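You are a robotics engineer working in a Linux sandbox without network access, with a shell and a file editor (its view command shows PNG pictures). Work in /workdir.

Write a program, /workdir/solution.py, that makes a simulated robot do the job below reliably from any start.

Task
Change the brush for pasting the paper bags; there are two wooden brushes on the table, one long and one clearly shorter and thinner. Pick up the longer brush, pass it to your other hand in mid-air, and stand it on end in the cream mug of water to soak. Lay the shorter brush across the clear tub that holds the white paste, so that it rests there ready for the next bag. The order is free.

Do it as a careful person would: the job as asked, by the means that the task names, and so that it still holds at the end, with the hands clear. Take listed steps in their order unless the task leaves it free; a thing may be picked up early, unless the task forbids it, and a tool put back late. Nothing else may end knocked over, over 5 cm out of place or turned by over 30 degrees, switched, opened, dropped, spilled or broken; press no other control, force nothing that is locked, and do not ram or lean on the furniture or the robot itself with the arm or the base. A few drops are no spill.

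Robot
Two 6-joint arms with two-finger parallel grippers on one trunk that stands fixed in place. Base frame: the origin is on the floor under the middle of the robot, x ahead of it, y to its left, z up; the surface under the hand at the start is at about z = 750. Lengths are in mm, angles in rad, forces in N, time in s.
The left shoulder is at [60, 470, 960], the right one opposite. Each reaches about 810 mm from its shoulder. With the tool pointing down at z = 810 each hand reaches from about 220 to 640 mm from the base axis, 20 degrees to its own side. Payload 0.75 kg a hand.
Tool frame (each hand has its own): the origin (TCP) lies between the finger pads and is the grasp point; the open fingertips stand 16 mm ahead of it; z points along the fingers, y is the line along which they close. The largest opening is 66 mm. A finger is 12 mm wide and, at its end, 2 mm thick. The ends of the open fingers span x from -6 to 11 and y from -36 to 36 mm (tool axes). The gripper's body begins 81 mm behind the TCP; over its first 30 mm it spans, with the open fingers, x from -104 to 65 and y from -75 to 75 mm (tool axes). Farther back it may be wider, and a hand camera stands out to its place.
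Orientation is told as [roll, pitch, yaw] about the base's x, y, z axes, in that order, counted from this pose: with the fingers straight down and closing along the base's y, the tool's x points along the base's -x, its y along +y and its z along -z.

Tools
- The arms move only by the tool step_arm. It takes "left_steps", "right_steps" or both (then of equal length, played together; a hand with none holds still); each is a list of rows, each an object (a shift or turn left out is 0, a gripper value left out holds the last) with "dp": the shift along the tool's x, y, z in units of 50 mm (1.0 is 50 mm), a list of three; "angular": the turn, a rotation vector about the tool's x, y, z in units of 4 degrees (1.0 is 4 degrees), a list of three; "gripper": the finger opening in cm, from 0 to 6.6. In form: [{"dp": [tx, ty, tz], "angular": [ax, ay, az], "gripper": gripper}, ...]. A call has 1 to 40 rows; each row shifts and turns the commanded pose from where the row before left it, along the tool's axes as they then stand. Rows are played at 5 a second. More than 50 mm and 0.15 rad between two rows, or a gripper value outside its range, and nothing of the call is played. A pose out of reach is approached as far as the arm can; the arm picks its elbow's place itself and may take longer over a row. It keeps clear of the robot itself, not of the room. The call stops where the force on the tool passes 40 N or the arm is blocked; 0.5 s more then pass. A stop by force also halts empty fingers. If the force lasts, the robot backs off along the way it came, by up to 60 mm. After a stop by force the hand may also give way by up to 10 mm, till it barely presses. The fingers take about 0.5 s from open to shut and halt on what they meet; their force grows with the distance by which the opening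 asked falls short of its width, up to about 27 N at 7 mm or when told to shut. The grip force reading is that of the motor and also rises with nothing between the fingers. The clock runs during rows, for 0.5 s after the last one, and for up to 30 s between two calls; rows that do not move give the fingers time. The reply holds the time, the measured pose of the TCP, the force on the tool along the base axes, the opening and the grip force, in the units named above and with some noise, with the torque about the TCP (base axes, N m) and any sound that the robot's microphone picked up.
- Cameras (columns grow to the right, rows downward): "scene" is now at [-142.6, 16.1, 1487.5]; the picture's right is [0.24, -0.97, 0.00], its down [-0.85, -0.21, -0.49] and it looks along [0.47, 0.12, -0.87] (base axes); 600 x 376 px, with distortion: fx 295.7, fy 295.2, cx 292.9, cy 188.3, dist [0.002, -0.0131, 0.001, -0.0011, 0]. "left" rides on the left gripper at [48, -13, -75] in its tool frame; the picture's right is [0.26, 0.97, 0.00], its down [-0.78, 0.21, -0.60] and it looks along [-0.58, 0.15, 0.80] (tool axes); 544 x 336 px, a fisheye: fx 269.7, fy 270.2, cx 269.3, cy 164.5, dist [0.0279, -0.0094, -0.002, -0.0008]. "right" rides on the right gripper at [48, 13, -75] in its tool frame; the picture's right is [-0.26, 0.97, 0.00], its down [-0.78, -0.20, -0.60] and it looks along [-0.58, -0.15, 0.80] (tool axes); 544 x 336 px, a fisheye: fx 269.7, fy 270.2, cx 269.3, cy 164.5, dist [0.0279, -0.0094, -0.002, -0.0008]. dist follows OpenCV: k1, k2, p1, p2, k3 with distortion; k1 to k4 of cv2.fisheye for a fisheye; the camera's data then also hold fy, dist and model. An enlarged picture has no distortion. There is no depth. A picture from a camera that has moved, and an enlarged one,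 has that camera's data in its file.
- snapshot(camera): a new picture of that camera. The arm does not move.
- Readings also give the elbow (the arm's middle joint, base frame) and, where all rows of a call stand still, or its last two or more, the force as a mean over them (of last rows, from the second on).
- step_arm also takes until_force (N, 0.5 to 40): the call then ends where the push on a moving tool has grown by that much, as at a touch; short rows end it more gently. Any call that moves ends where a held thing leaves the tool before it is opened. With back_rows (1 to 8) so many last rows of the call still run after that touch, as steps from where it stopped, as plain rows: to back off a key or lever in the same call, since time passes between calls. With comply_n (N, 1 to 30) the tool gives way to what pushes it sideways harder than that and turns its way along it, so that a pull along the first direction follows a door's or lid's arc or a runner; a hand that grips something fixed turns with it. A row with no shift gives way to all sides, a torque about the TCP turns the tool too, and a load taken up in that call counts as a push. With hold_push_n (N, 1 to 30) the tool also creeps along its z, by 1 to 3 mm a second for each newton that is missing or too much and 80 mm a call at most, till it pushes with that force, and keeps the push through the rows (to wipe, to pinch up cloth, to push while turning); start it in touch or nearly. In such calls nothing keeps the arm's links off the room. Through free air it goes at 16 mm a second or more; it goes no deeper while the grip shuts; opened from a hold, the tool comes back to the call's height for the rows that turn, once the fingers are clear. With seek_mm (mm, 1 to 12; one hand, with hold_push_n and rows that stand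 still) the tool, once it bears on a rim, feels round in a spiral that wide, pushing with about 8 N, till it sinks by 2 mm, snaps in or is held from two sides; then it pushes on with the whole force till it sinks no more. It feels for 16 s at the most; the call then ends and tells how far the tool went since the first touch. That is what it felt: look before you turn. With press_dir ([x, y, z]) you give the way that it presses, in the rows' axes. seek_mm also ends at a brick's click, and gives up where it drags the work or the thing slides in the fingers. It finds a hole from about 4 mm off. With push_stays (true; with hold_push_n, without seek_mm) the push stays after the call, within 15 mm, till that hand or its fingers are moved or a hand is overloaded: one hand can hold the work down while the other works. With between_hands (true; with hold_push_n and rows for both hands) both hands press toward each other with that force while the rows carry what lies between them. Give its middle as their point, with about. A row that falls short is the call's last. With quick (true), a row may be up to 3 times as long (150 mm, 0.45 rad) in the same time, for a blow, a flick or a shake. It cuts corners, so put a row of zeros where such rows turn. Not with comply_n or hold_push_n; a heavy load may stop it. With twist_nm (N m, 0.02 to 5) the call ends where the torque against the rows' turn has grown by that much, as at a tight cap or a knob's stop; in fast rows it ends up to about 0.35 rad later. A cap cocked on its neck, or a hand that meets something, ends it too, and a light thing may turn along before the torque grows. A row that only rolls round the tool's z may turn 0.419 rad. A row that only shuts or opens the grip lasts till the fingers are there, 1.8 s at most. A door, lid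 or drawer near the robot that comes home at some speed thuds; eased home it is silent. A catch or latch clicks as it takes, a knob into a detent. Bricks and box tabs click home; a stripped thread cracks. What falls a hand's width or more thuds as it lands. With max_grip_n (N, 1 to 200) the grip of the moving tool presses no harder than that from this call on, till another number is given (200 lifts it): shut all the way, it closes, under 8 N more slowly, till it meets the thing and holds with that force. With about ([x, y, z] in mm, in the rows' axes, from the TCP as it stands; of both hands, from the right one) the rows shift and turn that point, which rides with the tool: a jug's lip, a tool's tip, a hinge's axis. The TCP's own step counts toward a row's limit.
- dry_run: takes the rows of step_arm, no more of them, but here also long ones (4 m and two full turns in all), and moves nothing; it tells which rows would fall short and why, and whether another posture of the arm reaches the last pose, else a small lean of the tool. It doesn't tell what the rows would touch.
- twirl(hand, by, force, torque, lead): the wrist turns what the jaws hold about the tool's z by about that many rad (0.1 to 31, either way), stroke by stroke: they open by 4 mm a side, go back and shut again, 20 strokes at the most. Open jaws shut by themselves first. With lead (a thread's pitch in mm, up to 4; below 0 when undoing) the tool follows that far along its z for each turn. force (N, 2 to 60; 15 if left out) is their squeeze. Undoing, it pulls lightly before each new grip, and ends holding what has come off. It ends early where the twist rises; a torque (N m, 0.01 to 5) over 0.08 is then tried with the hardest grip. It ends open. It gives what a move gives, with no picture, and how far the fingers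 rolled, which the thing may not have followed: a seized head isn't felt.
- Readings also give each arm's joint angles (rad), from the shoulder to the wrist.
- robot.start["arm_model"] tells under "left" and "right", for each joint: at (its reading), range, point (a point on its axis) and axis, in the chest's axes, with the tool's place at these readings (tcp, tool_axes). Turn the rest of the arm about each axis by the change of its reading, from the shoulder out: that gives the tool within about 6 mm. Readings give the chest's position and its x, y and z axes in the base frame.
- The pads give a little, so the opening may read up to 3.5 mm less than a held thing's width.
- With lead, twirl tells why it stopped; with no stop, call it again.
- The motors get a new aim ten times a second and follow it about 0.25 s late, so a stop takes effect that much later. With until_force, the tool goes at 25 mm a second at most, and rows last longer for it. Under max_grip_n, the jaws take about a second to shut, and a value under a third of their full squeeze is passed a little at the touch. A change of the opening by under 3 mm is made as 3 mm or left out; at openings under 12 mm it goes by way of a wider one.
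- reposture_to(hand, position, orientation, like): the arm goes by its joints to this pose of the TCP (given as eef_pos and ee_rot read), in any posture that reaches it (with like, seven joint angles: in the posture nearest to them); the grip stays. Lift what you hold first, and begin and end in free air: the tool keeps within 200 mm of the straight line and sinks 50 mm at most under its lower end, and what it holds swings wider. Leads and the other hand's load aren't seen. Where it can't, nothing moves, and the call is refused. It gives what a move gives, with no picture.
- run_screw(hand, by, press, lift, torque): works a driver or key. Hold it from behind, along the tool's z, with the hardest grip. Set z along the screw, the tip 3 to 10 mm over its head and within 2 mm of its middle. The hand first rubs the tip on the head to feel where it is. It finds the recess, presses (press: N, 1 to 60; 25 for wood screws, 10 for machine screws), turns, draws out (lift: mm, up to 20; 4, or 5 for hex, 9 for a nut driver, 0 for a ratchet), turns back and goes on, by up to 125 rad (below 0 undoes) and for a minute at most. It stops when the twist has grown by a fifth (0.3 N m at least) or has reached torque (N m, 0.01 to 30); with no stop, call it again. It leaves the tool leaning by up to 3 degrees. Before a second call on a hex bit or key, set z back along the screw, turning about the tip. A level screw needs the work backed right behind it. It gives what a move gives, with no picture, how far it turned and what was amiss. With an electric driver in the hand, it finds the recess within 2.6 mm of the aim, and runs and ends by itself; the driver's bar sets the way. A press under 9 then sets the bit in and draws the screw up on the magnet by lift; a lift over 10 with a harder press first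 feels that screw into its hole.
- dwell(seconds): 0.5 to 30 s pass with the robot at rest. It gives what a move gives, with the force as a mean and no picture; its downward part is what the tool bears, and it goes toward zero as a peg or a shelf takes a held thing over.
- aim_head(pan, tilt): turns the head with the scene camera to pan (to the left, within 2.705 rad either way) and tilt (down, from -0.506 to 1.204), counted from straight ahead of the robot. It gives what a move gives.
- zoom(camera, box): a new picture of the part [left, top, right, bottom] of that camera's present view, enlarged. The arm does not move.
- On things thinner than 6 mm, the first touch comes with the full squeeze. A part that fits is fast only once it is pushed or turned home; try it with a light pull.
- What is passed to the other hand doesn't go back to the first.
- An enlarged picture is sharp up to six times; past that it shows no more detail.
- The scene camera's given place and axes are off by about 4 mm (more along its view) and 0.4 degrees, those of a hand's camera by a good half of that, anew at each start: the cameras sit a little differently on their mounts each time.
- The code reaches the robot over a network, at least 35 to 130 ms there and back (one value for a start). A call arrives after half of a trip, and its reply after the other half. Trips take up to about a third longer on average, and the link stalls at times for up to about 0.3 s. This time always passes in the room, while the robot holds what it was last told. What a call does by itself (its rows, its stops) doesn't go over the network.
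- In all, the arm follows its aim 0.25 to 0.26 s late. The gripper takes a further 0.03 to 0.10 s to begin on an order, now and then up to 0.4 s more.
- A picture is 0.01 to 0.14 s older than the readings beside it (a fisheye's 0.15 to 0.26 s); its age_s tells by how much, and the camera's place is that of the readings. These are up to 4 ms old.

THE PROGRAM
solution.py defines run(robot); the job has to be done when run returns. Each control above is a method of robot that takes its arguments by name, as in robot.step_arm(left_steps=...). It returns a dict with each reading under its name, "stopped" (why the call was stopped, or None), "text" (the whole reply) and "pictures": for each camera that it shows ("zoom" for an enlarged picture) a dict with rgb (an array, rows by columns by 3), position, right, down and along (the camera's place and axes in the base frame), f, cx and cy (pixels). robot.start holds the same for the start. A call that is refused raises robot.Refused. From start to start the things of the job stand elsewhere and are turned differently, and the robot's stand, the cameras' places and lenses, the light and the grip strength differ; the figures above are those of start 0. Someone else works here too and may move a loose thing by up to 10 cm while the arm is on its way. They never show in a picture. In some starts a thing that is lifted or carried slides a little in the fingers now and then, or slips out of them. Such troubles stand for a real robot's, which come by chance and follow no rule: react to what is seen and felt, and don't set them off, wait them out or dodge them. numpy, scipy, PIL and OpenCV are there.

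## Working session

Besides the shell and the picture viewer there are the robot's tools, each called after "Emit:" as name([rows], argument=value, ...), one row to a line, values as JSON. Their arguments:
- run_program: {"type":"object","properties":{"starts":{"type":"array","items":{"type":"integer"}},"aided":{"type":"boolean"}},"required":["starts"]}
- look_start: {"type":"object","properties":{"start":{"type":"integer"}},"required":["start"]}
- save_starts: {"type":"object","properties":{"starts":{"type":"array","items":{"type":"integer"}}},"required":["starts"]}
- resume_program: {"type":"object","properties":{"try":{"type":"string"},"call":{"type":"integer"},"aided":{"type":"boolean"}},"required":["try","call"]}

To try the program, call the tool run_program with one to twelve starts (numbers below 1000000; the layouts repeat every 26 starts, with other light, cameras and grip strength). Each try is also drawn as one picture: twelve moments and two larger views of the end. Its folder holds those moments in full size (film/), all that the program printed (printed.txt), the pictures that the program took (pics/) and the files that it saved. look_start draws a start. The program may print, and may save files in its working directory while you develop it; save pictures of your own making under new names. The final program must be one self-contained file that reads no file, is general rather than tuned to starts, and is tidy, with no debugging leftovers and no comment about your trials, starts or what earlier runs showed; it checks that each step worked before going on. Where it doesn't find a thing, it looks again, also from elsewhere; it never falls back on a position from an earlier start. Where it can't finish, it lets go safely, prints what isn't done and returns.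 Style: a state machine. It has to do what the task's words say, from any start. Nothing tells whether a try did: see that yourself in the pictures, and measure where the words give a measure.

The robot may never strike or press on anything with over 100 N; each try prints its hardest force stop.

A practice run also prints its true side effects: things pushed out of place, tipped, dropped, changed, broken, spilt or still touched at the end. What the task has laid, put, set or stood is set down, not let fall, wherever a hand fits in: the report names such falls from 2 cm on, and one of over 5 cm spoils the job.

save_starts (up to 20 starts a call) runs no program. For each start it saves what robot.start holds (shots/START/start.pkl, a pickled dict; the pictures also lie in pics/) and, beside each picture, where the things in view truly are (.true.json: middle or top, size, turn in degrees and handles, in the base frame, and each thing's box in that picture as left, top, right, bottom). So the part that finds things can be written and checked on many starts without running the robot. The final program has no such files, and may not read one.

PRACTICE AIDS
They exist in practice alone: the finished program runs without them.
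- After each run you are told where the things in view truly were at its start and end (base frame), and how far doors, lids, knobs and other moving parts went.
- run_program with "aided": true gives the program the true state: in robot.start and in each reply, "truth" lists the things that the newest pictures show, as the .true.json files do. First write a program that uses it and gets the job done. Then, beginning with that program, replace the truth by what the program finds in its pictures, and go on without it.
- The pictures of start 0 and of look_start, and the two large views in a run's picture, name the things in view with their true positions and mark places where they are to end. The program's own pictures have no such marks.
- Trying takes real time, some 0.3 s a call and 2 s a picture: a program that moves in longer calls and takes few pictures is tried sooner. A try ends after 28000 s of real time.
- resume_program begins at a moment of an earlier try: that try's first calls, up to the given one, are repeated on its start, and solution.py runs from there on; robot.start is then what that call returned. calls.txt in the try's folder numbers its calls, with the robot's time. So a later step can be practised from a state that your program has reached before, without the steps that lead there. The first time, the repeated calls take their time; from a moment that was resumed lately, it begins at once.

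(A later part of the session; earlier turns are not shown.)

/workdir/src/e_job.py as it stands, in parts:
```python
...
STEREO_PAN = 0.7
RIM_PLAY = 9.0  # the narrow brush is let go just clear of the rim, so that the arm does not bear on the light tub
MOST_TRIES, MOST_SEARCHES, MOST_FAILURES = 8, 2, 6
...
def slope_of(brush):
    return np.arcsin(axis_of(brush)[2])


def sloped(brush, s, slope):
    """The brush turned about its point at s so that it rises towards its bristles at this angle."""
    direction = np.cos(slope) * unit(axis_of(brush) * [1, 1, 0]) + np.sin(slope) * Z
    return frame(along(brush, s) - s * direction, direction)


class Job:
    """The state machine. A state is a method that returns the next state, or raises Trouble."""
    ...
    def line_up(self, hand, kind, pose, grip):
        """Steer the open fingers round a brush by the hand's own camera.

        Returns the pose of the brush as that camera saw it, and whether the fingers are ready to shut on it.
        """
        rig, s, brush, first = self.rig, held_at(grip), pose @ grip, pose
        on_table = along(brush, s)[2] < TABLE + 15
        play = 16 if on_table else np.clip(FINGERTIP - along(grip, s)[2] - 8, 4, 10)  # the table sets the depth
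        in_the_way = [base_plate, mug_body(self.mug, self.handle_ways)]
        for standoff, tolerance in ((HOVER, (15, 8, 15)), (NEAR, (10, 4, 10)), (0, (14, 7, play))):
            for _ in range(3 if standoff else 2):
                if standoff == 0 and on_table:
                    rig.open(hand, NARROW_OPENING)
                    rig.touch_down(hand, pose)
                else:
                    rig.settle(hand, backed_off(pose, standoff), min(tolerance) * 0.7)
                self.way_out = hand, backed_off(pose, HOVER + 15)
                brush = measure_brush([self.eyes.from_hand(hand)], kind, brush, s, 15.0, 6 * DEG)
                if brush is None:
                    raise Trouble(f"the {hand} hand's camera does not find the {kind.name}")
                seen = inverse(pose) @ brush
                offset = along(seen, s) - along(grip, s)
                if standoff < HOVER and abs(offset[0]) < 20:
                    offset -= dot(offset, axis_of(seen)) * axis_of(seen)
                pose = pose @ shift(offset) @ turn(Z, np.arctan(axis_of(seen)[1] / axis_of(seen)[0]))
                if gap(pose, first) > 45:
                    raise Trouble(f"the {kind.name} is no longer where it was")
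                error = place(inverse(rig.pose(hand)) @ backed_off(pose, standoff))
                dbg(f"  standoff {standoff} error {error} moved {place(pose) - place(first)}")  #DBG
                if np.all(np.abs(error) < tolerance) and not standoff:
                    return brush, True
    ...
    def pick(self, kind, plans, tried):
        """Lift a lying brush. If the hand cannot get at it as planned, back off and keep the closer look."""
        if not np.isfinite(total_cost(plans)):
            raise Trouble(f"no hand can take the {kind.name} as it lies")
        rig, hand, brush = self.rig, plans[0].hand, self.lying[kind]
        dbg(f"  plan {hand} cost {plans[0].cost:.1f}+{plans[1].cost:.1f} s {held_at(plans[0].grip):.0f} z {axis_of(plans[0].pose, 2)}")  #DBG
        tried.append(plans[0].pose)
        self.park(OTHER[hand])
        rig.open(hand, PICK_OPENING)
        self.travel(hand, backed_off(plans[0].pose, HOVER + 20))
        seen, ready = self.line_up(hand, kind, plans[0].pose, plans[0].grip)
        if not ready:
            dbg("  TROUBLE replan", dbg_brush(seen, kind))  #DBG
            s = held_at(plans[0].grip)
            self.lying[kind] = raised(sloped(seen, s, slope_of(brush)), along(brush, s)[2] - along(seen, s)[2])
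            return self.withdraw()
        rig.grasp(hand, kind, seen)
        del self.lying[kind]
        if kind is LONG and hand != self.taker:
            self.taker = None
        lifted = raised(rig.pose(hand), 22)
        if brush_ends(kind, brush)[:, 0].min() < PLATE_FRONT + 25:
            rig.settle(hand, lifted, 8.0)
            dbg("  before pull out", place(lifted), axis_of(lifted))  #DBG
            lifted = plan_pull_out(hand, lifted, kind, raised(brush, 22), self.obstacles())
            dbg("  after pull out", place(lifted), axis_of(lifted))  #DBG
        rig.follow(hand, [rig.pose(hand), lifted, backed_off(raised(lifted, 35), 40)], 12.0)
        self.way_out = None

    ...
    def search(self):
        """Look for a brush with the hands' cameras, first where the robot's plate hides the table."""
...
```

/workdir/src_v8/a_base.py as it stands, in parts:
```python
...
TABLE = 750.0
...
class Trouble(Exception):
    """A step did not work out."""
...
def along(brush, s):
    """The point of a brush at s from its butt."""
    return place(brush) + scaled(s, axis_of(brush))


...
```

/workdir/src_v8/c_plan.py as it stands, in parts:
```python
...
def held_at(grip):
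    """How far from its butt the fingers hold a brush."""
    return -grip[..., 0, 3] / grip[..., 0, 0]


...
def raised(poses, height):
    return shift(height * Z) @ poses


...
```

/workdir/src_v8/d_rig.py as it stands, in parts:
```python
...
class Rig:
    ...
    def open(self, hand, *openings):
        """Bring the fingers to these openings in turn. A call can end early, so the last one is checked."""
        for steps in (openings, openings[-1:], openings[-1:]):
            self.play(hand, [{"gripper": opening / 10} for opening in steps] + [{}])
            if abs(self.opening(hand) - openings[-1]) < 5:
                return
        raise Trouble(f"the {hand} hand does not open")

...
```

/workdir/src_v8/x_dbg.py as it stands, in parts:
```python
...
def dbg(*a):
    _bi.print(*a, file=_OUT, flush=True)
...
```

```bash
cd /workdir && sed -n 150,326p src/b_find.py; sed -n 1,125p src/c_plan.py
```

```text
    """Where something in front lies over the middle one of three lanes and on beside it."""
    return lanes[:, 1] & (lanes[:, 0] | lanes[:, 2])


def trace_handle(view, line, first, last):
    """The handle that lies on a line between first and last, or None."""
    s, t = np.arange(first - 60, last + 60.0), np.arange(-16, 16.1, 0.25)
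    middle = len(t) // 2
    rgb = ndimage.uniform_filter1d(strip(view, line, s, t), 3, axis=0)
    wood = wooden(rgb)
    present = (wood[:, middle - 8:middle + 9].mean(1) > 0.4) & (s >= first) & (s <= last)
    present = ndimage.binary_opening(present, np.ones(5))
    if present.sum() < 25:
        return None
    lanes = ndimage.uniform_filter1d(rgb, 9, axis=1)[:, [middle - 44, middle, middle + 44]]
    dark = (lanes[..., 0] < 0.5 * np.median(lanes[present, 1, 0])) & (tints(lanes)[0] < 0.25)
    joined = ndimage.binary_closing(present | dark[:, 1], np.ones(14))
    start, stop = max(runs(joined), key=lambda run: present[run[0]:run[1]].sum())
    rows = start + np.flatnonzero(present[start:stop])
    if len(rows) < 25:
        return None

    contrast = np.linalg.norm(ndimage.gaussian_filter1d(rgb, 1.5, axis=1, order=1), axis=-1)
    sides = []
    for row in rows[2:-2:3]:
        band = max(runs(ndimage.binary_closing(wood[row] > 0.4, np.ones(7))),
                   key=lambda run: min(run[1], middle + 12) - max(run[0], middle - 12), default=(0, 0))
        if 6 <= band[0] and band[1] <= len(t) - 6:
            edges = [edge - 6 + np.argmax(contrast[row, edge - 6:edge + 6]) for edge in band]
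            sides.append(along(line, s[row]) + scaled(t[edges], axis_of(line, 1)))
    if len(sides) < 6:
        return None

    hidden = covers(dark) | covers(creamy(lanes) > 0.5) | (looks_like(lanes[:, 1], (44, 95), (0.2, 0.6)) > 0.5)
    stands_out = np.linalg.norm(np.diff(np.log(lanes + 10), axis=1), axis=-1).min(1)
    tuft = np.clip(stands_out / 0.3, 0, 1) * within(tints(lanes[:, 1])[0], -1, 0.25, 0.1)
    beyond = np.array([rows[0] - np.arange(3, 50), rows[-1] + np.arange(3, 50)])
    return Trace(view.eye, view.focal[0], unit(np.swapaxes(sides, 0, 1) - view.eye),
                 unit(along(line, s[rows[[0, -1]]]) - view.eye),
                 hidden[beyond[:, :20]].mean(1) < 0.4, tuft[beyond].mean(1))


def passing(eye, rays, brush):
    """Where rays pass a brush: how far along it, how far aside, how far away, and at what angle."""
    direction, offset = axis_of(brush), place(brush) - eye
    cosine, normal = rays @ direction, np.cross(direction, rays)
    sine = np.linalg.norm(normal, axis=-1)
    s = (cosine * (rays @ offset) - offset @ direction) / sine ** 2
    return s, normal @ offset / sine, rays @ offset + s * cosine, np.arctan2(sine, cosine)


def trace_errors(trace, kind, brush, blur):
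    """How far a trace is from the outline of a brush, whose edges the picture shows blur pixels too far out."""
    s, aside, distance, _ = passing(trace.eye, trace.sides, brush)
    sides = ([[-1], [1]] * aside - kind.radius(s)) / distance * trace.focal - blur
    sides = sides / (1 + (sides / 2) ** 2) ** np.where(sides < 0, 0.5, 0.25) * 6 / np.sqrt(sides.size)
    s, _, distance, angle = passing(trace.eye, trace.ends, brush)
    ends = np.array([0, kind.wood])
    bulge = kind.radius(ends) / np.tan(angle)
    overshoot = s - ends - [-abs(bulge[0]), bulge[1]]
    overshoot = np.where(trace.whole, overshoot, [min(overshoot[0], 0), max(overshoot[1], 0)])
    ends = overshoot / (1.5 + 1.5 * distance / trace.focal / np.sin(angle))
    return np.r_[sides.ravel(), ends / (1 + (ends / 3) ** 2) ** 0.25]


def fit_brush(traces, kind, guess, pivot, slack, swing):
    """The pose that explains the traces best, and its misfit.

    The guess is trusted within slack (mm along the guess's axes) at the pivot and within swing in direction.
    """
    def posed(change):
        return guess @ shift(pivot * X + change[:3]) @ turn(Z, change[3]) @ turn(Y, change[4]) @ shift(-pivot * X)

    def errors(change):
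        return np.concatenate([trace_errors(trace, kind, posed(change), change[5]) for trace in traces]
                              + [change[:3] / slack, change[3:5] / swing, change[5:] / 0.5])

    result = least_squares(errors, np.zeros(6), x_scale=[5, 5, 5, 0.03, 0.03, 0.5], max_nfev=30)
    DBG['bias'] = result.x[5]  #DBG
    return posed(result.x), 2 * result.cost / len(traces)


def measure_brush(views, kind, guess, pivot, slack, swing, screen=None):
    """The pose of a brush that is expected near the guess, or None. The balls of screen may hide its ends."""
    dbg_guess(kind.name, guess, pivot, slack, swing, screen)  #DBG
    traces = []
    for view in views:
        line = seek_handle(view, guess, np.arange(0, kind.wood, 3.0), pivot, 45, 0.5)
        trace = trace_handle(view, line, -70, kind.wood + 150)
        if trace is None:
            return None
        if screen is not None:
            trace.whole &= ~screened(screen, view.eye, trace.ends, passing(view.eye, trace.ends, guess)[2] + 30, 18)
        traces.append(trace)
    brush, misfit = fit_brush(traces, kind, guess, pivot, slack, swing)
    dbg("    measure", *[f"n{t.sides.shape[1]} whole{t.whole.astype(int)}" for t in traces], f"misfit {misfit:.1f} bias {DBG['bias']:.2f}", 'd', (along(brush, pivot) - along(guess, pivot)) @ guess[:3, :3], 'a', np.degrees(axis_of(brush) @ guess[:3, 1:3]))  #DBG
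    DBG['traces'] = traces  #DBG
    return brush if misfit < 70 else None


def find_handles(view, middle, reach):
    """Traces of the longest wooden stripes in a stretch of the table."""
    spots = level_grid(np.r_[middle[:2], TABLE + 30], reach, 1.5)
    points = spots[ndimage.binary_opening(wooden(view.colours(spots)) > 0.5, np.ones((3, 3)))]
    normals, traces = heading(np.arange(180) * DEG), []
    while len(points) > 60 and len(traces) < 5:
        offsets = np.round((points - middle) @ normals.T / 2).astype(int) + 500
        votes = ndimage.uniform_filter1d([np.bincount(row, minlength=1000) for row in offsets.T], 5, axis=1)
        index, offset = np.unravel_index(np.argmax(votes), votes.shape)
        near = np.abs(offsets[:, index] - offset) <= 5
        line = frame(np.median(points[near], axis=0), np.cross(Z, normals[index]))
        line = seek_handle(view, line, np.arange(-150, 150, 2.0), 0.0, 10, 0.1)
        traces.append(trace_handle(view, line, -320, 320))
        points = points[~near]
    return [trace for trace in traces if trace]


def resting_pose(view, trace, kind, tub):
    """How a brush must lie on the table or the tub to give this trace, butt first, and the misfit."""
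    heights = np.arange(TABLE + 5, TABLE + 130, 4.0)
    butt, end = [view.at_height(ray, z) for ray, z in zip(trace.ends, combinations(heights, heights))]
    direction, missing = unit(end - butt), kind.wood - np.linalg.norm(end - butt, axis=-1)
    share = 0.5 + (int(trace.whole[1]) - int(trace.whole[0])) / 2
    brush = frame(butt - scaled(share * missing, direction), direction)
    s = np.linspace(0, kind.length, 60)
    points = carry(brush, scaled(s, X))
    room = points[..., 2] - 5 - ground(tub, points)
    room = np.where(ground(tub, points) == PASTE_TOP, room - np.clip(room, -20, 0), room)
    misfit = ((room[:, s < kind.balance].min(1) / 4) ** 2 + (room[:, s > kind.balance].min(1) / 4) ** 2
              + (np.where(trace.whole.all(), missing, np.minimum(missing, 0)) / (0.025 * kind.wood)) ** 2
              + (np.maximum(missing - 70, 0) / 6) ** 2 + 3 * np.minimum(np.abs(direction[:, 2]) / 0.1, 1))
    return brush[np.argmin(misfit)], misfit.min()


def find_standing(view, mug):
    """The pose of the long brush if it leans in the mug, or None."""
    towards, veer, lean = combinations(np.arange(0, 360, 3) * DEG, np.arange(-18, 19, 6) * DEG,
                                       np.arange(16, 41, 2) * DEG)
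    up = scaled(np.sin(lean), heading(towards + veer)) + scaled(np.cos(lean), Z)
    rest = mug + (MUG_BORE - 7) * heading(towards)
    butt = rest + scaled(LONG.length - (MUG_RIM - MUG_FLOOR) / up[:, 2], up)
    rgb = view.colours(butt[:, None] - np.arange(4, 230, 6.0)[:, None] * up[:, None])
    shaft = wooden(rgb).mean(-1) / np.maximum(rgb.any(-1).mean(-1), 0.4)  # it may reach out of the picture
    span = np.linalg.norm(np.cross(up, unit(butt - view.eye)), axis=-1)
    best = np.argmax(shaft * (1 + span / 3) - np.abs(veer) / 5 - np.abs(lean - RESTING_LEAN) / 2)
    dbg(f"    standing score {shaft[best]:.2f} towards {towards[best]/DEG:.0f} veer {veer[best]/DEG:.0f} lean {lean[best]/DEG:.0f}")  #DBG
    return frame(butt[best], -up[best], X) if shaft[best] > 0.65 else None


def find_lying(view, middle, reach, tub, standing):
    """The poses of the lying brushes that a picture shows, by kind."""
    options = []
    for number, found in enumerate(find_handles(view, middle, reach)):
        if standing is not None and np.abs(passing(view.eye, found.sides, standing)[1]).mean() < 20:
            continue
        for kind in (LONG, NARROW) if standing is None else (NARROW,):
            for trace in (found, found.flipped()):
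                brush, misfit = resting_pose(view, trace, kind, tub)
                misfit += fit_brush([trace], kind, brush, kind.wood / 2, 10.0, 3 * DEG)[1]
                misfit += 8 * (1 + trace.tufts[0] - trace.tufts[1]) + 6 * np.sum(~trace.whole)
                if misfit < 70: dbg(f"    handle {number} {kind.name} n{trace.sides.shape[1]} whole{trace.whole.astype(int)} tufts{trace.tufts} misfit {misfit:.1f} bias {DBG['bias']:.2f}", dbg_brush(brush, kind))  #DBG
                options.append((misfit, number, kind, brush))
    brushes, used = {}, set()
    for misfit, number, kind, brush in sorted(options, key=lambda option: option[0]):
        if misfit < 45 and kind not in brushes and number not in used:
            brushes[kind] = brush
            used.add(number)
    return brushes


def lies_across(tub, brush):
    """Whether the narrow brush rests level on the rim, balanced over the tub, with both ends beyond it."""
    points = along(brush, np.array([0, NARROW.balance, NARROW.length]))
    butt, balance, tip = beyond_rim(tub, points)
    return np.all(np.abs(points[:, 2] - TUB_RIM - 5) < 14) and min(butt, tip) > 5 and balance < -12



# ---------------------------------------------------------------- planning
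# A grip is the pose of a brush in the tool frame.

PICK_OPENING, NARROW_OPENING = 38.0, 26.0
NEAR, HOVER, LOOK_HEIGHT = 28.0, 65.0, 95.0
BUTT_GRIP, STANDING_GRIP, GRIP_SPACING = 45.0, 115.0, 70.0
LEAN = 24 * DEG
RELAY_COST = 11.0  # of putting a brush down for the other hand to take


@dataclass
class Plan:
    hand: str
    pose: np.ndarray
    grip: np.ndarray
    cost: float


def make_grip(s, side, slant, depth):
    """The brush crosses the fingers at s, depth ahead of the TCP, its bristles towards side * x."""
    direction = scaled(side * np.cos(slant), X) + scaled(np.sin(slant), Z)
    return frame(scaled(depth, Z) - scaled(s, direction), direction, Z)


def grip_of(pose, brush):
    grip = inverse(pose) @ brush
    return frame(place(grip), axis_of(grip), Z)


def centred(grip):
    """The grip once the closing fingers have brought the brush into their middle."""
    return frame(place(grip) * [1, 0, 1], axis_of(grip) * [1, 0, 1], Z)


def held_at(grip):
    """How far from its butt the fingers hold a brush."""
    return -grip[..., 0, 3] / grip[..., 0, 0]


def backed_off(poses, distance=HOVER):
    return poses @ shift(-distance * Z)


def raised(poses, height):
    return shift(height * Z) @ poses


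def cheapest(hand, poses, grips, costs):
    best = np.argmin(costs)
    return Plan(hand, poses[best], np.broadcast_to(grips, poses.shape)[best], costs[best])


def repetition(poses, tried):
    """A cost for being like poses that have been tried already."""
    scale = np.array([0.5, 0.5, 0.5, 40])
    return sum(4 * np.exp(-np.sum(((poses - pose) / scale) ** 2, axis=(-2, -1))) for pose in tried)


def pick_options(hand, kind, brush, tub, obstacles, best_at, tried):
    """Poses, grips and costs for taking a lying brush, best at best_at from its butt."""
    s, side, slant, roll = combinations(np.arange(25, kind.wood - 5, 10.0), (-1, 1),
                                        np.arange(-30, 31, 15) * DEG, np.arange(-68, 69, 4) * DEG)
    points = along(brush, s)
    on_table = points[:, 2] < TABLE + 15
    room = points[:, 2] - ground(tub, points) - 6 * ~on_table
    grips = make_grip(s, side, slant, np.clip(FINGERTIP - room, -5, FINGERTIP - 5))
    poses = frame(place(brush), axis_of(brush)) @ turn(X, roll) @ inverse(grips)
    costs = ((roll / np.where(on_table, 13 * DEG, 30 * DEG)) ** 2 + (slant / (20 * DEG)) ** 2
             + np.sqrt(1 + ((s - best_at) / 15) ** 2) + 0.7 * (side > 0))
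    costs[on_table & (np.abs(roll) > 28 * DEG)] = np.inf  # the upper finger would pass over the brush
    costs += 10 * np.clip(1 - beyond_rim(tub, points) / 25, 0, 1) ** 2  # the paste would stick to the fingers
    costs += (fingers_cost(hand, poses, NARROW_OPENING, obstacles)
              + sum(fingers_cost(hand, backed_off(poses, standoff), PICK_OPENING, obstacles) / 2
                    for standoff in (NEAR, HOVER)))
    return poses, grips, costs + repetition(poses, tried)


def fingers_cost(hand, poses, opening, obstacles):
    """The awkwardness of poses in which the open fingertips may touch the table."""
    obstacles = [obstacle for obstacle in obstacles if obstacle is not table_top]
    return awkwardness(hand, poses, tool_balls(opening), obstacles + [lambda p: table_top(p) + 12], 12.0)


def plan_pull_out(hand, pose, kind, brush, obstacles):
    """A pose level with this one, shifted and turned so that the held brush is not under the robot's plate."""
    x, y, yaw = combinations(np.arange(0, 181, 10.0), np.arange(-80, 81, 20.0), np.arange(-45, 46, 15) * DEG)
    gripper, held = tool_balls(NARROW_OPENING), brush_balls(kind, inverse(pose) @ brush)
    things = [obstacle for obstacle in obstacles if obstacle not in FIXTURES]
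    costs = np.hypot(x, y) / 50 + np.abs(yaw) / (30 * DEG)
    for share, height in ((1 / 3, 0), (2 / 3, 0), (1, 0), (1, 70)):
        poses = shift(place(pose) + share * (scaled(x, X) + scaled(y, Y))) @ turn(Z, share * yaw)
        poses = poses @ shift(-place(pose)) @ pose
        costs += np.minimum(awkwardness(hand, raised(poses, height), np.concatenate([gripper, held]), things, 50.0)
                            + awkwardness(hand, poses, gripper, [base_plate], 10.0), 20)
    still_under = np.clip(PLATE_FRONT + 40 - carry(poses, held[:, :3])[..., 0].min(-1), 0, None)
    return poses[np.argmin(costs + (still_under / 7) ** 2)]


def receiving_grip(grip):
    """The taker's grip on the long brush: beside the giver's, and well above the mug."""
    s = held_at(grip)
    s = s + GRIP_SPACING if s < 0.45 * LONG.wood else min(s - GRIP_SPACING, STANDING_GRIP)
    return make_grip(s, -1, 0.0, -7.0)


def plan_meeting(giver, grip, joints, spot, obstacles, tried):
    """Where the giver offers the long brush, near spot, and where the other hand takes it."""
    taker, taken = OTHER[giver], receiving_grip(grip)
    x, y, z, yaw, roll = combinations(np.arange(320, 521, 40), np.arange(-160, 161, 40), TABLE + np.r_[180, 215, 250],
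                                      np.r_[-45:46:15, 135:226:15] * DEG, np.arange(45, 86, 20) * DEG)
    direction = heading(yaw)
    brush = frame(np.stack([x, y, z], -1) - held_at(taken) * direction, direction)
    inward = np.sign(direction[:, 0]) * (-1 if giver == "left" else 1)
    offer = brush @ turn(X, inward * roll) @ inverse(grip)
    take = brush @ turn(X, inward * (roll - 135 * DEG)) @ inverse(taken)
    tool = tool_balls(WIDE_OPEN) + [0, 0, 0, 30]  # the giver sags, and the taker follows it
    costs = crowding(brush_balls(LONG, brush), obstacles, 50.0) + repetition(offer, tried)
    for hand, poses in ((giver, offer), (taker, take)):
        for standoff in (0, 90):
            free = np.isfinite(costs)
            costs[free] += awkwardness(hand, backed_off(poses[free], standoff), tool, obstacles, 30.0)
    costs += (dot(*[along(brush, LONG.balance)[:, :2] - spot[:2]] * 2) / 150 ** 2 + (z - TABLE) / 100
              + np.linalg.norm(solve_joints(giver, offer) - joints, axis=-1) / 2)
    return cheapest(giver, offer, grip, costs), cheapest(taker, take, taken, costs)
```

```bash
cd /workdir && grep -n "PLATE\|def base_plate" -A1 src/a_base.py | head -30; ls runs/056_start2021/pics | tail -60 | tr '\n' ' '; grep -n "" runs/056_start2021/calls.txt | sed -n 88,104p | cut -c1-150
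```

```text
51:PLATE_FRONT, PLATE_BOTTOM, PLATE_TOP = 175.0, 790.0, 831.0
52-KEEP_OUT = 7.0  # the controller holds the arms this far off the plate
--
226:def base_plate(points):
227:    height = np.maximum(points[..., 2] - PLATE_TOP, PLATE_BOTTOM - points[..., 2])
228:    return outside(points[..., 0] - PLATE_FRONT, height) - KEEP_OUT
229-
129_zoom.json 129_zoom.png 130_zoom.json 130_zoom.png 131_zoom.json 131_zoom.png 132_zoom.json 132_zoom.png 137_left.json 137_left.png 140_left.json 140_left.png 143_left.json 143_left.png 148_left.json 148_left.png 158_left.json 158_left.png 164_left.json 164_left.png 168_zoom.json 168_zoom.png 169_zoom.json 169_zoom.png 170_zoom.json 170_zoom.png 171_zoom.json 171_zoom.png 176_left.json 176_left.png 180_left.json 180_left.png 183_left.json 183_left.png 186_left.json 186_left.png 197_left.json 197_left.png 203_left.json 203_left.png 206_left.json 206_left.png 211_zoom.json 211_zoom.png 212_zoom.json 212_zoom.png 213_zoom.json 213_zoom.png 214_zoom.json 214_zoom.png 218_left.json 218_left.png 223_zoom.json 223_zoom.png 224_zoom.json 224_zoom.png 225_zoom.json 225_zoom.png 226_zoom.json 226_zoom.png 88:88 138.8 s step_arm
89:89 140.4 s step_arm
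90:90 142.0 s step_arm
91:91 146.1 s step_arm
92:92 149.1 s step_arm
93:93 152.9 s step_arm
94:94 153.9 s aim_head
95:95 154.0 s zoom
96:96 154.0 s zoom
97:97 154.1 s zoom
98:98 154.2 s zoom
99:99 157.8 s step_arm
100:100 162.0 s step_arm
101:101 163.5 s step_arm
102:102 163.6 s snapshot
103:103 165.2 s step_arm
104:104 169.4 s step_arm
```

```bash
cd /workdir && python3 - <<'E'
from PIL import Image
import glob
fs=['137_left','148_left','176_left','206_left']
ims=[Image.open(f'runs/056_start2021/pics/{f}.png').convert('RGB') for f in fs]
z=[Image.open(f'runs/056_start2021/pics/{n}_zoom.png').convert('RGB').resize((544,336)) for n in (223,224,225,226)]
W=Image.new('RGB',(544*2,336*4))
for i,im in enumerate(ims+z): W.paste(im,((i%2)*544,(i//2)*336))
W.save('dev/m2021.png')
E
```

```text
(no output)
```

View /workdir/dev/m2021.png

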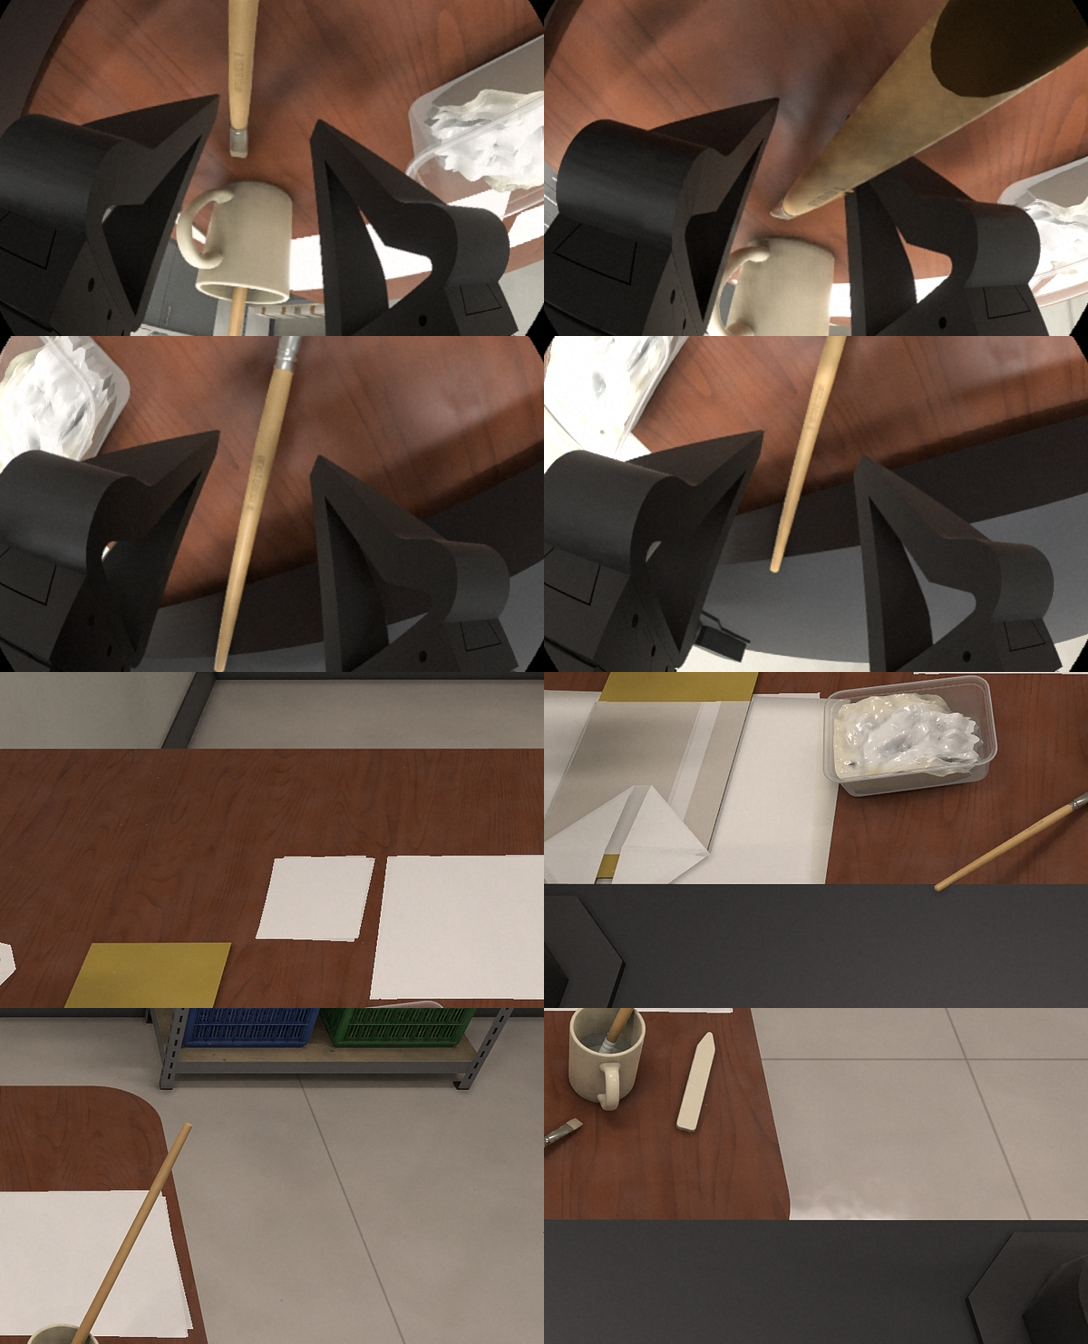

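```bash
cd /workdir && python3 - <<'E'
import glob,re,numpy as np,collections
R=collections.defaultdict(list)
for f in sorted(glob.glob('runs/*/dbg.txt')):
    run=f.split('/')[1]
    if int(run[:3])<30: continue
    st=None
    for l in open(f):
        if l.startswith('STATE'): st=l.split()[1]
        m=re.search(r'standoff (\S+) error \[.*?\] moved \[(.*?)\]',l)
        if m: R[st].append((float(m.group(2).split()[2]),run,m.group(1)))
for k,v in R.items():
    z=np.array([a[0] for a in v]); print(k,len(z),np.percentile(z,[0,1,5,50,95,99,100]).round(1))
    print('   ',sorted(v,key=lambda a:-abs(a[0]))[:22])
E
```

```text
pick_long 240 [-5.7 -3.8 -1.9  3.4  8.   8.7  9.8]
    [(9.8, '031_start179', '28.0'), (9.1, '031_start179', '65.0'), (8.8, '037_start221', '28.0'), (8.6, '030_start137', '28.0'), (8.6, '056_start2011', '28.0'), (8.5, '048_start2002', '65.0'), (8.2, '031_start178', '28.0'), (8.2, '038_start260', '28.0'), (8.1, '048_start2011', '65.0'), (8.1, '048_start2017', '28.0'), (8.0, '030_start143', '28.0'), (8.0, '048_start2002', '28.0'), (8.0, '048_start2011', '28.0'), (7.9, '044_start1023', '0'), (7.9, '048_start2011', '0'), (7.9, '056_start2011', '0'), (7.8, '056_start2011', '65.0'), (7.7, '037_start217', '28.0'), (7.6, '047_start2017', '28.0'), (7.5, '056_start217', '28.0'), (7.4, '031_start179', '0'), (7.4, '044_start1023', '28.0')]
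pass_on 300 [-29.4 -26.9 -19.3   1.8  13.2  17.8  20.8]
    [(-29.4, '030_start143', '65.0'), (-29.3, '030_start143', '65.0'), (-27.5, '037_start221', '65.0'), (-26.9, '037_start221', '65.0'), (-25.1, '030_start143', '28.0'), (-24.5, '056_start149', '65.0'), (-23.9, '037_start221', '28.0'), (-23.7, '030_start143', '28.0'), (-23.4, '056_start149', '65.0'), (-23.2, '030_start143', '28.0'), (-21.8, '056_start149', '28.0'), (-21.7, '037_start221', '0'), (-20.9, '030_start149', '65.0'), (20.8, '031_start168', '28.0'), (-20.2, '030_start143', '0'), (20.2, '031_start168', '0'), (-19.8, '030_start149', '65.0'), (19.3, '031_start168', '65.0'), (-19.3, '056_start2021', '65.0'), (-19.2, '056_start2021', '65.0'), (-18.8, '056_start149', '0'), (-18.3, '037_start227', '65.0')]
pick_narrow 280 [-10.3  -9.6  -6.5   1.7  12.1  41.2  42.8]
    [(42.8, '056_start2021', '65.0'), (41.8, '056_start2021', '28.0'), (41.8, '056_start2021', '0'), (41.1, '056_start2021', '0'), (40.1, '056_start2021', '65.0'), (38.9, '056_start2021', '65.0'), (38.6, '056_start2021', '28.0'), (37.7, '056_start2021', '0'), (36.9, '056_start2021', '0'), (36.8, '056_start2021', '65.0'), (35.2, '056_start2021', '65.0'), (19.5, '031_start177', '28.0'), (17.3, '031_start177', '0'), (16.9, '031_start177', '65.0'), (11.8, '031_start177', '0'), (11.0, '056_start2021', '28.0'), (-10.3, '037_start211', '28.0'), (10.2, '031_start177', '28.0'), (-10.0, '038_start234', '65.0'), (-9.8, '038_start234', '28.0'), (9.7, '031_start177', '65.0'), (9.6, '031_start179', '0')]
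```

```bash
cd /workdir && python3 - <<'E'
p='src/e_job.py'; s=open(p).read()
s=s.replace("""RIM_PLAY = 9.0 ""","""HEIGHT_DOUBT = 22.0  # a hand's camera errs by less than this in how high a brush lies
RIM_PLAY = 9.0 """)
s=s.replace("""        rig, s, brush, first = self.rig, held_at(grip), pose @ grip, pose
        on_table = along(brush, s)[2] < TABLE + 15
""","""        rig, s, brush, first = self.rig, held_at(grip), pose @ grip, pose
        height = along(brush, s)[2]
        on_table = height < TABLE + 15
""")
s=s.replace("""                    raise Trouble(f"the {hand} hand's camera does not find the {kind.name}")
                seen =""","""                    raise Trouble(f"the {hand} hand's camera does not find the {kind.name}")
                if not rig.held and abs(along(brush, s)[2] - height) > HEIGHT_DOUBT:
                    return brush, False
                seen =""")
s=s.replace("""            self.lying[kind] = raised(sloped(seen, s, slope_of(brush)), along(brush, s)[2] - along(seen, s)[2])
""","""            drop = along(brush, s)[2] - along(seen, s)[2]  # a large one means that it rests on something else
            self.lying[kind] = seen if abs(drop) > HEIGHT_DOUBT else raised(sloped(seen, s, slope_of(brush)), drop)
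""")
open(p,'w').write(s)
E
./build.sh; grep -n "def heap" -B2 -A8 src/a_base.py | head -30
```

```text
1686 ../solution.py
233-
234-
235:def heap(balls):
236-    return lambda p: np.min([np.linalg.norm(p - ball[:3], axis=-1) - ball[3] for ball in balls], axis=0)
237-
238-
239-def rod(kind, brush):
240-    def distance(points):
241-        s = np.clip(dot(points - place(brush), axis_of(brush)), 0, kind.length)
242-        return np.linalg.norm(points - along(brush, s), axis=-1) - 6
243-    return distance
```

Emit:
resume_program(try="056_start2021", call=93, aided=true)

```text
start 2021: the program crashed; ended at 153 s after 0 calls; force stops 0; side effects: narrow brush is still touched; narrow brush was dropped, not set down; narrow brush was let fall 11 cm into its place; picture: runs/057_start2021/film.png
truly, at the start (base frame, mm): paste brush middle [364.0, 163.0, 811.0], turned 64.0 degrees; mug middle [379.0, -80.0, 797.0], turned -177.0 degrees; narrow brush middle [216.0, -20.0, 755.0], turned -78.0 degrees; paste tub middle [379.0, 163.0, 778.0], turned -81.0 degrees; starch paste middle [374.0, 177.0, 769.0]; bone folder middle [392.0, -189.0, 753.0], turned -18.0 degrees; half-made paper bag middle [318.0, 458.0, 754.0]; card mat middle [325.0, 462.0, 750.0], its own corners [[188.0, 691.0, 750.0], [176.0, 238.0, 750.0], [459.0, 251.0, 750.0], [475.0, 668.0, 750.0]], 100% lying open; cardboard former middle [403.0, 459.0, 753.0], turned -90.0 degrees; paper sheet under the former middle [316.0, 492.0, 751.0], its own corners [[163.0, 718.0, 750.0], [174.0, 249.0, 751.0], [469.0, 289.0, 751.0], [458.0, 710.0, 750.0]], 100% lying open
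truly, at the end (base frame, mm): paste brush middle [445.0, -124.0, 902.0], turned 138.0 degrees; mug middle [379.0, -80.0, 797.0], turned -177.0 degrees; narrow brush middle [250.0, 28.0, 796.0], turned -42.0 degrees; paste tub middle [379.0, 164.0, 778.0], turned -81.0 degrees; half-made paper bag middle [318.0, 458.0, 754.0]; card mat middle [325.0, 462.0, 750.0], its own corners [[188.0, 691.0, 750.0], [176.0, 238.0, 750.0], [459.0, 251.0, 750.0], [475.0, 668.0, 750.0]], 100% lying open; paper sheet under the former middle [316.0, 492.0, 751.0], its own corners [[163.0, 718.0, 750.0], [174.0, 249.0, 751.0], [469.0, 289.0, 751.0], [458.0, 710.0, 750.0]], 100% lying open; cardboard former middle [403.0, 459.0, 753.0], turned -90.0 degrees; starch paste middle [375.0, 176.0, 769.0]; bone folder middle [392.0, -189.0, 753.0], turned -18.0 degrees
Traceback (most recent call last):
  File "solution.py", line 1631, in run
    Job(robot).run()
    ~~~^^^^^^^
  File "solution.py", line 1184, in __init__
    self.robot, self.rig, self.eyes = robot, Rig(robot), Eyes(robot)
                                                         ~~~~^^^^^^^
  File "solution.py", line 742, in __init__
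    self.size = np.array(pictures["scene"]["rgb"].shape[1::-1])
                         ~~~~~~~~^^^^^^^^^
KeyError: 'scene'
```

```bash
cd /workdir && cat >> src/x_dbg.py <<'E'


def run(robot):
    pics = robot.start.setdefault('pictures', {})
    for cam in ('scene', 'left', 'right'):
        if cam not in pics: pics[cam] = robot.snapshot(camera=cam)['pictures'][cam]
    Job(robot).run()
E
./build.sh; grep -n "robot.start" src/*.py
```

```text
1693 ../solution.py
src/b_find.py:331:        self.robot, pictures = robot, robot.start["pictures"]
src/d_rig.py:11:        self.robot, self.reading = robot, robot.start
src/e_aided.py:15:        s.robot=robot; s.rig=Rig(robot); s.T={}; s.note(robot.start)
src/x_dbg.py:59:    pics = robot.start.setdefault('pictures', {})
```

Emit:
resume_program(try="056_start2021", call=93, aided=true)

```text
start 2021: the program ran to its end; ended at 221 s after 44 calls; force stops 0; side effects: none; picture: runs/058_start2021/film.png
truly, at the start (base frame, mm): paste brush middle [364.0, 163.0, 811.0], turned 64.0 degrees; mug middle [379.0, -80.0, 797.0], turned -177.0 degrees; narrow brush middle [216.0, -20.0, 755.0], turned -78.0 degrees; paste tub middle [379.0, 163.0, 778.0], turned -81.0 degrees; starch paste middle [374.0, 177.0, 769.0]; bone folder middle [392.0, -189.0, 753.0], turned -18.0 degrees; half-made paper bag middle [318.0, 458.0, 754.0]; card mat middle [325.0, 462.0, 750.0], its own corners [[188.0, 691.0, 750.0], [176.0, 238.0, 750.0], [459.0, 251.0, 750.0], [475.0, 668.0, 750.0]], 100% lying open; cardboard former middle [403.0, 459.0, 753.0], turned -90.0 degrees; paper sheet under the former middle [316.0, 492.0, 751.0], its own corners [[163.0, 718.0, 750.0], [174.0, 249.0, 751.0], [469.0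, 289.0, 751.0], [458.0, 710.0, 750.0]], 100% lying open
truly, at the end (base frame, mm): paste brush middle [445.0, -124.0, 902.0], turned 138.0 degrees; mug middle [379.0, -80.0, 797.0], turned -177.0 degrees; narrow brush middle [383.0, 164.0, 810.0], turned -171.0 degrees; paste tub middle [379.0, 164.0, 778.0], turned -81.0 degrees; half-made paper bag middle [318.0, 458.0, 754.0]; card mat middle [325.0, 462.0, 750.0], its own corners [[188.0, 691.0, 750.0], [176.0, 238.0, 750.0], [459.0, 251.0, 750.0], [475.0, 668.0, 750.0]], 100% lying open; paper sheet under the former middle [316.0, 492.0, 751.0], its own corners [[163.0, 718.0, 750.0], [174.0, 249.0, 751.0], [469.0, 289.0, 751.0], [458.0, 710.0, 750.0]], 100% lying open; cardboard former middle [403.0, 459.0, 753.0], turned -90.0 degrees; starch paste middle [375.0, 176.0, 769.0]; bone folder middle [392.0, -189.0, 753.0], turned -18.0 degrees
Not done: the long brush has not been passed to the other hand
```

```bash
cd /workdir && grep -v "pic#" runs/058_start2021/dbg.txt | cut -c1-170 | head -90
```

```text
STATE survey t153 cpu1
  PASTE ([375.0, 176.0, 769.0], 794.0)
    mug share 0.88 ring 0.95
    tub score 0.99 paste 1.00 4197
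    standing score 1.00 towards 318 veer 0 lean 34
    handle 1 narrow brush n52 whole[1 0] tufts[1.  0.1] misfit 51.2 bias 0.28 mid[226.6  91.3 755. ] yaw128.0 el0.0
    handle 1 narrow brush n52 whole[0 1] tufts[0.1 1. ] misfit 9.6 bias -0.07 mid[265.3  41.6 755. ] yaw-52.0 el0.0
  mug [394.7 -76.5 845. ] 1 TRUE [379.0, -80.0, 797.0] yaw-177.0 foot750.0
  tub [373.7 165.3 806. ] 99 TRUE [379.0, 164.0, 778.0] yaw-81.0 foot750.0
  long mid[ 442.2 -119.3  898.4] yaw138.0 el-56.0 TRUE [445.0, -124.0, 902.0] yaw138.0 el57 foot755.0
  narrow mid[265.3  41.6 755. ] yaw-52.0 el0.0 TRUE [250.0, 28.0, 796.0] yaw-42.0 el22 foot746.0
STATE pick_narrow t153 cpu2
  plan left cost 1.2+1.0 s 135 z [-0.1 -0.  -1. ]
      t158 l n2 p[ 340.7  468.6 1075.6] q[  1 -14 102  -1  93   0] F[10  0  5] w37.9 g0.0 
      t162 l n18 p[279.9  45.3 849.1] q[-61  32  84  -3  64  -8] F[-6 14  2] w37.9 g0.0 
      t164 l n5 p[277.2  35.4 831.4] q[-62  34  84  -4  61  -8] F[-5 10  4] w37.9 g0.0 
    measure n32 whole[0 1] misfit 22.3 bias 0.31 d [-14.8  21.3 -40.7] a [-7.1 11.9]
  TROUBLE replan mid[241.   40.9 799.5] yaw-45.5 el-12.4
      t166 l n5 p[274.3  37.8 831.7] q[-62  34  84  -4  62  -8] F[ 1 -1 -6] w37.9 g0.1 
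STATE pick_narrow t166 cpu4
  plan left cost 2.7+4.5 s 135 z [ 0.2  0.1 -1. ]
      t168 l n2 p[274.4  37.8 832.3] q[-62  34  84  -4  62  -8] F[ 1 -2 -6] w37.9 g0.1 
      t174 l n26 p[235.6  25.6 871.8] q[-73  32  80  12  71 150] F[  4 -11  -5] w37.9 g0.1 
      t176 l n5 p[237.4  24.3 865.2] q[-73  32  82  12  69 151] F[  3 -12   1] w37.9 g0.1 
      t177 l n4 p[239.1  25.8 861.9] q[-73  32  82  13  68 151] F[ 2 -7  3] w37.9 g0.2 
      t178 l n4 p[238.5  28.  858.3] q[-73  33  82  13  68 150] F[-4 15  1] w37.9 g0.1 
    measure n65 whole[0 0] misfit 5.5 bias 0.16 d [ 1.6 -5.1 -4. ] a [3.3 8.6]
  standoff 65.0 error [ 2.8 -3.4 -1.3] moved [4.8 1.  4.6]
      t180 l n6 p[247.8  28.5 827.3] q[-72  36  83  13  64 154] F[ 0 -3  6] w37.9 g0.0 
      t182 l n4 p[250.   32.3 822.2] q[-71  36  84  13  63 155] F[-3  6  3] w37.9 g0.1 
    measure n57 whole[0 0] misfit 4.8 bias 0.08 d [ 6.7  0.2 -1.7] a [0.3 2.4]
  standoff 28.0 error [ 0.8  0.6 -3.9] moved [4.9 0.1 6.3]
      t183 l n5 p[253.4  32.9 800.5] q[-71  38  85  14  60 154] F[ 0 -4  5] w37.9 g0.1 
    measure n44 whole[0 0] misfit 7.0 bias 0.05 d [ 6.5  0.4 -0.3] a [0.2 1. ]
  standoff 0 error [-0.1 -0.5  1.8] moved [ 4.7 -0.4  6.7]
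      t185 l n2 p[254.2  33.8 798.9] q[-71  38  85  14  60 154] F[-1  2  4] w6.5 g33.4 
      t186 l n5 p[252.6  39.4 801.5] q[-71  38  85  13  62 155] F[ 2 -6 -8] w6.5 g33.2 
      t188 l n5 p[253.2  35.8 820.2] q[-71  36  84  13  63 155] F[ 2 -5 -7] w6.5 g33.1 
  before pull out [254.2  33.8 820.9] [ 0.6 -0.8  0. ]
  after pull out [354.2  53.8 820.9] [ 1.  -0.1  0. ]
      t194 l n28 p[352.8  46.6 892. ] q[-58  43  57   8  89 128] F[ 0  1 -8] w6.2 g32.8 
STATE lay_narrow t194 cpu6
  plan cost 3.7 s 122 grip [-108.5   -0.   -58.9] [0.9 0.  0.5]
      t203 l n39 p[384.9 164.  907.4] q[-35  35  72 -19  93 -41] F[ 14 -11  -2] w6.2 g32.8 
        NOW brush [383 161 907] -167.0 [893.0, 921.0] e tub [379 164 778] -81.0 [750.0, 806.0] paste [375 176 769]  794.0
    tub score 1.05 paste 1.00 3127
    measure n47 whole[0 1] misfit 15.4 bias 0.01 d [-0.8 -0.6  0. ] a [-4.4  0.9]
  lay change [-0.9  0.6  9. ] [-1.3  0.   4.3]
      t207 l n8 p[388.7 165.5 853.8] q[-35  38  77 -18  84 -35] F[ 4 -1  5] w6.2 g32.8 
        NOW brush [387 163 853] -170.0 [844.0, 863.0] e tub [379 164 778] -81.0 [750.0, 806.0] paste [375 176 769]  794.0
      t208 l n5 p[383.6 168.  835.1] q[-35  40  77 -18  84 -35] F[-8  6  2] w6.2 g32.7 
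        NOW brush [382 166 834] -171.0 [822.0, 847.0] e tub [379 164 778] -81.0 [750.0, 806.0] paste [375 176 769]  794.0
    tub score 0.90 paste 1.00 3257
    measure n37 whole[0 1] misfit 13.3 bias 0.08 d [-0.9 -0.5  0. ] a [-3.8  1.8]
      t212 l n7 p[384.4 167.4 818.3] q[-35  42  77 -18  83 -34] F[ 2 -1  5] w6.2 g33.4 
        NOW brush [383 165 818] -171.0 [805.0, 831.0] e tub [379 164 778] -81.0 [750.0, 806.0] paste [375 176 769]  794.0
  lay error [ 0.2 -0.3  1.5]
      t214 l n6 p[383.5 167.6 815.4] q[-35  42  77 -17  82 -34] F[-3  3  2] w25.7 g0.1 
        NOW brush [383 164 810] -171.0 [802.0, 819.0] e tub [379 164 778] -81.0 [750.0, 806.0] paste [375 176 769]  794.0
      t216 l n10 p[380.  170.9 874.5] q[-35  38  74 -18  92 -37] F[ 0  1 -8] w25.7 g0.0 
        NOW brush [383 164 810] -171.0 [802.0, 819.0] e tub [379 164 778] -81.0 [750.0, 806.0] paste [375 176 769]  794.0
STATE survey t216 cpu7
      t220 l n14 p[ 340.6  471.3 1085.2] q[  2 -15 102  -2  93   1] F[12 -1  4] w25.7 g0.1 
    mug share 0.87 ring 0.94
    tub score 0.91 paste 1.00 4125
    standing score 1.00 towards 318 veer 0 lean 34
    handle 1 narrow brush n61 whole[1 1] tufts[0.1 0.8] misfit 11.0 bias 0.05 mid[386.1 166.3 809.7] yaw-170.8 el1.3
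  mug [394.5 -76.5 845. ] 1 TRUE [379.0, -80.0, 797.0] yaw-177.0 foot750.0
  tub [374.2 164.3 806. ] 99 TRUE [379.0, 164.0, 778.0] yaw-81.0 foot750.0
  long mid[ 442.1 -119.3  898.4] yaw138.0 el-56.0 TRUE [445.0, -124.0, 902.0] yaw138.0 el57 foot755.0
  narrow mid[386.1 166.3 809.7] yaw-170.8 el1.3 TRUE [383.0, 164.0, 810.0] yaw-171.0 el2 foot802.0
```

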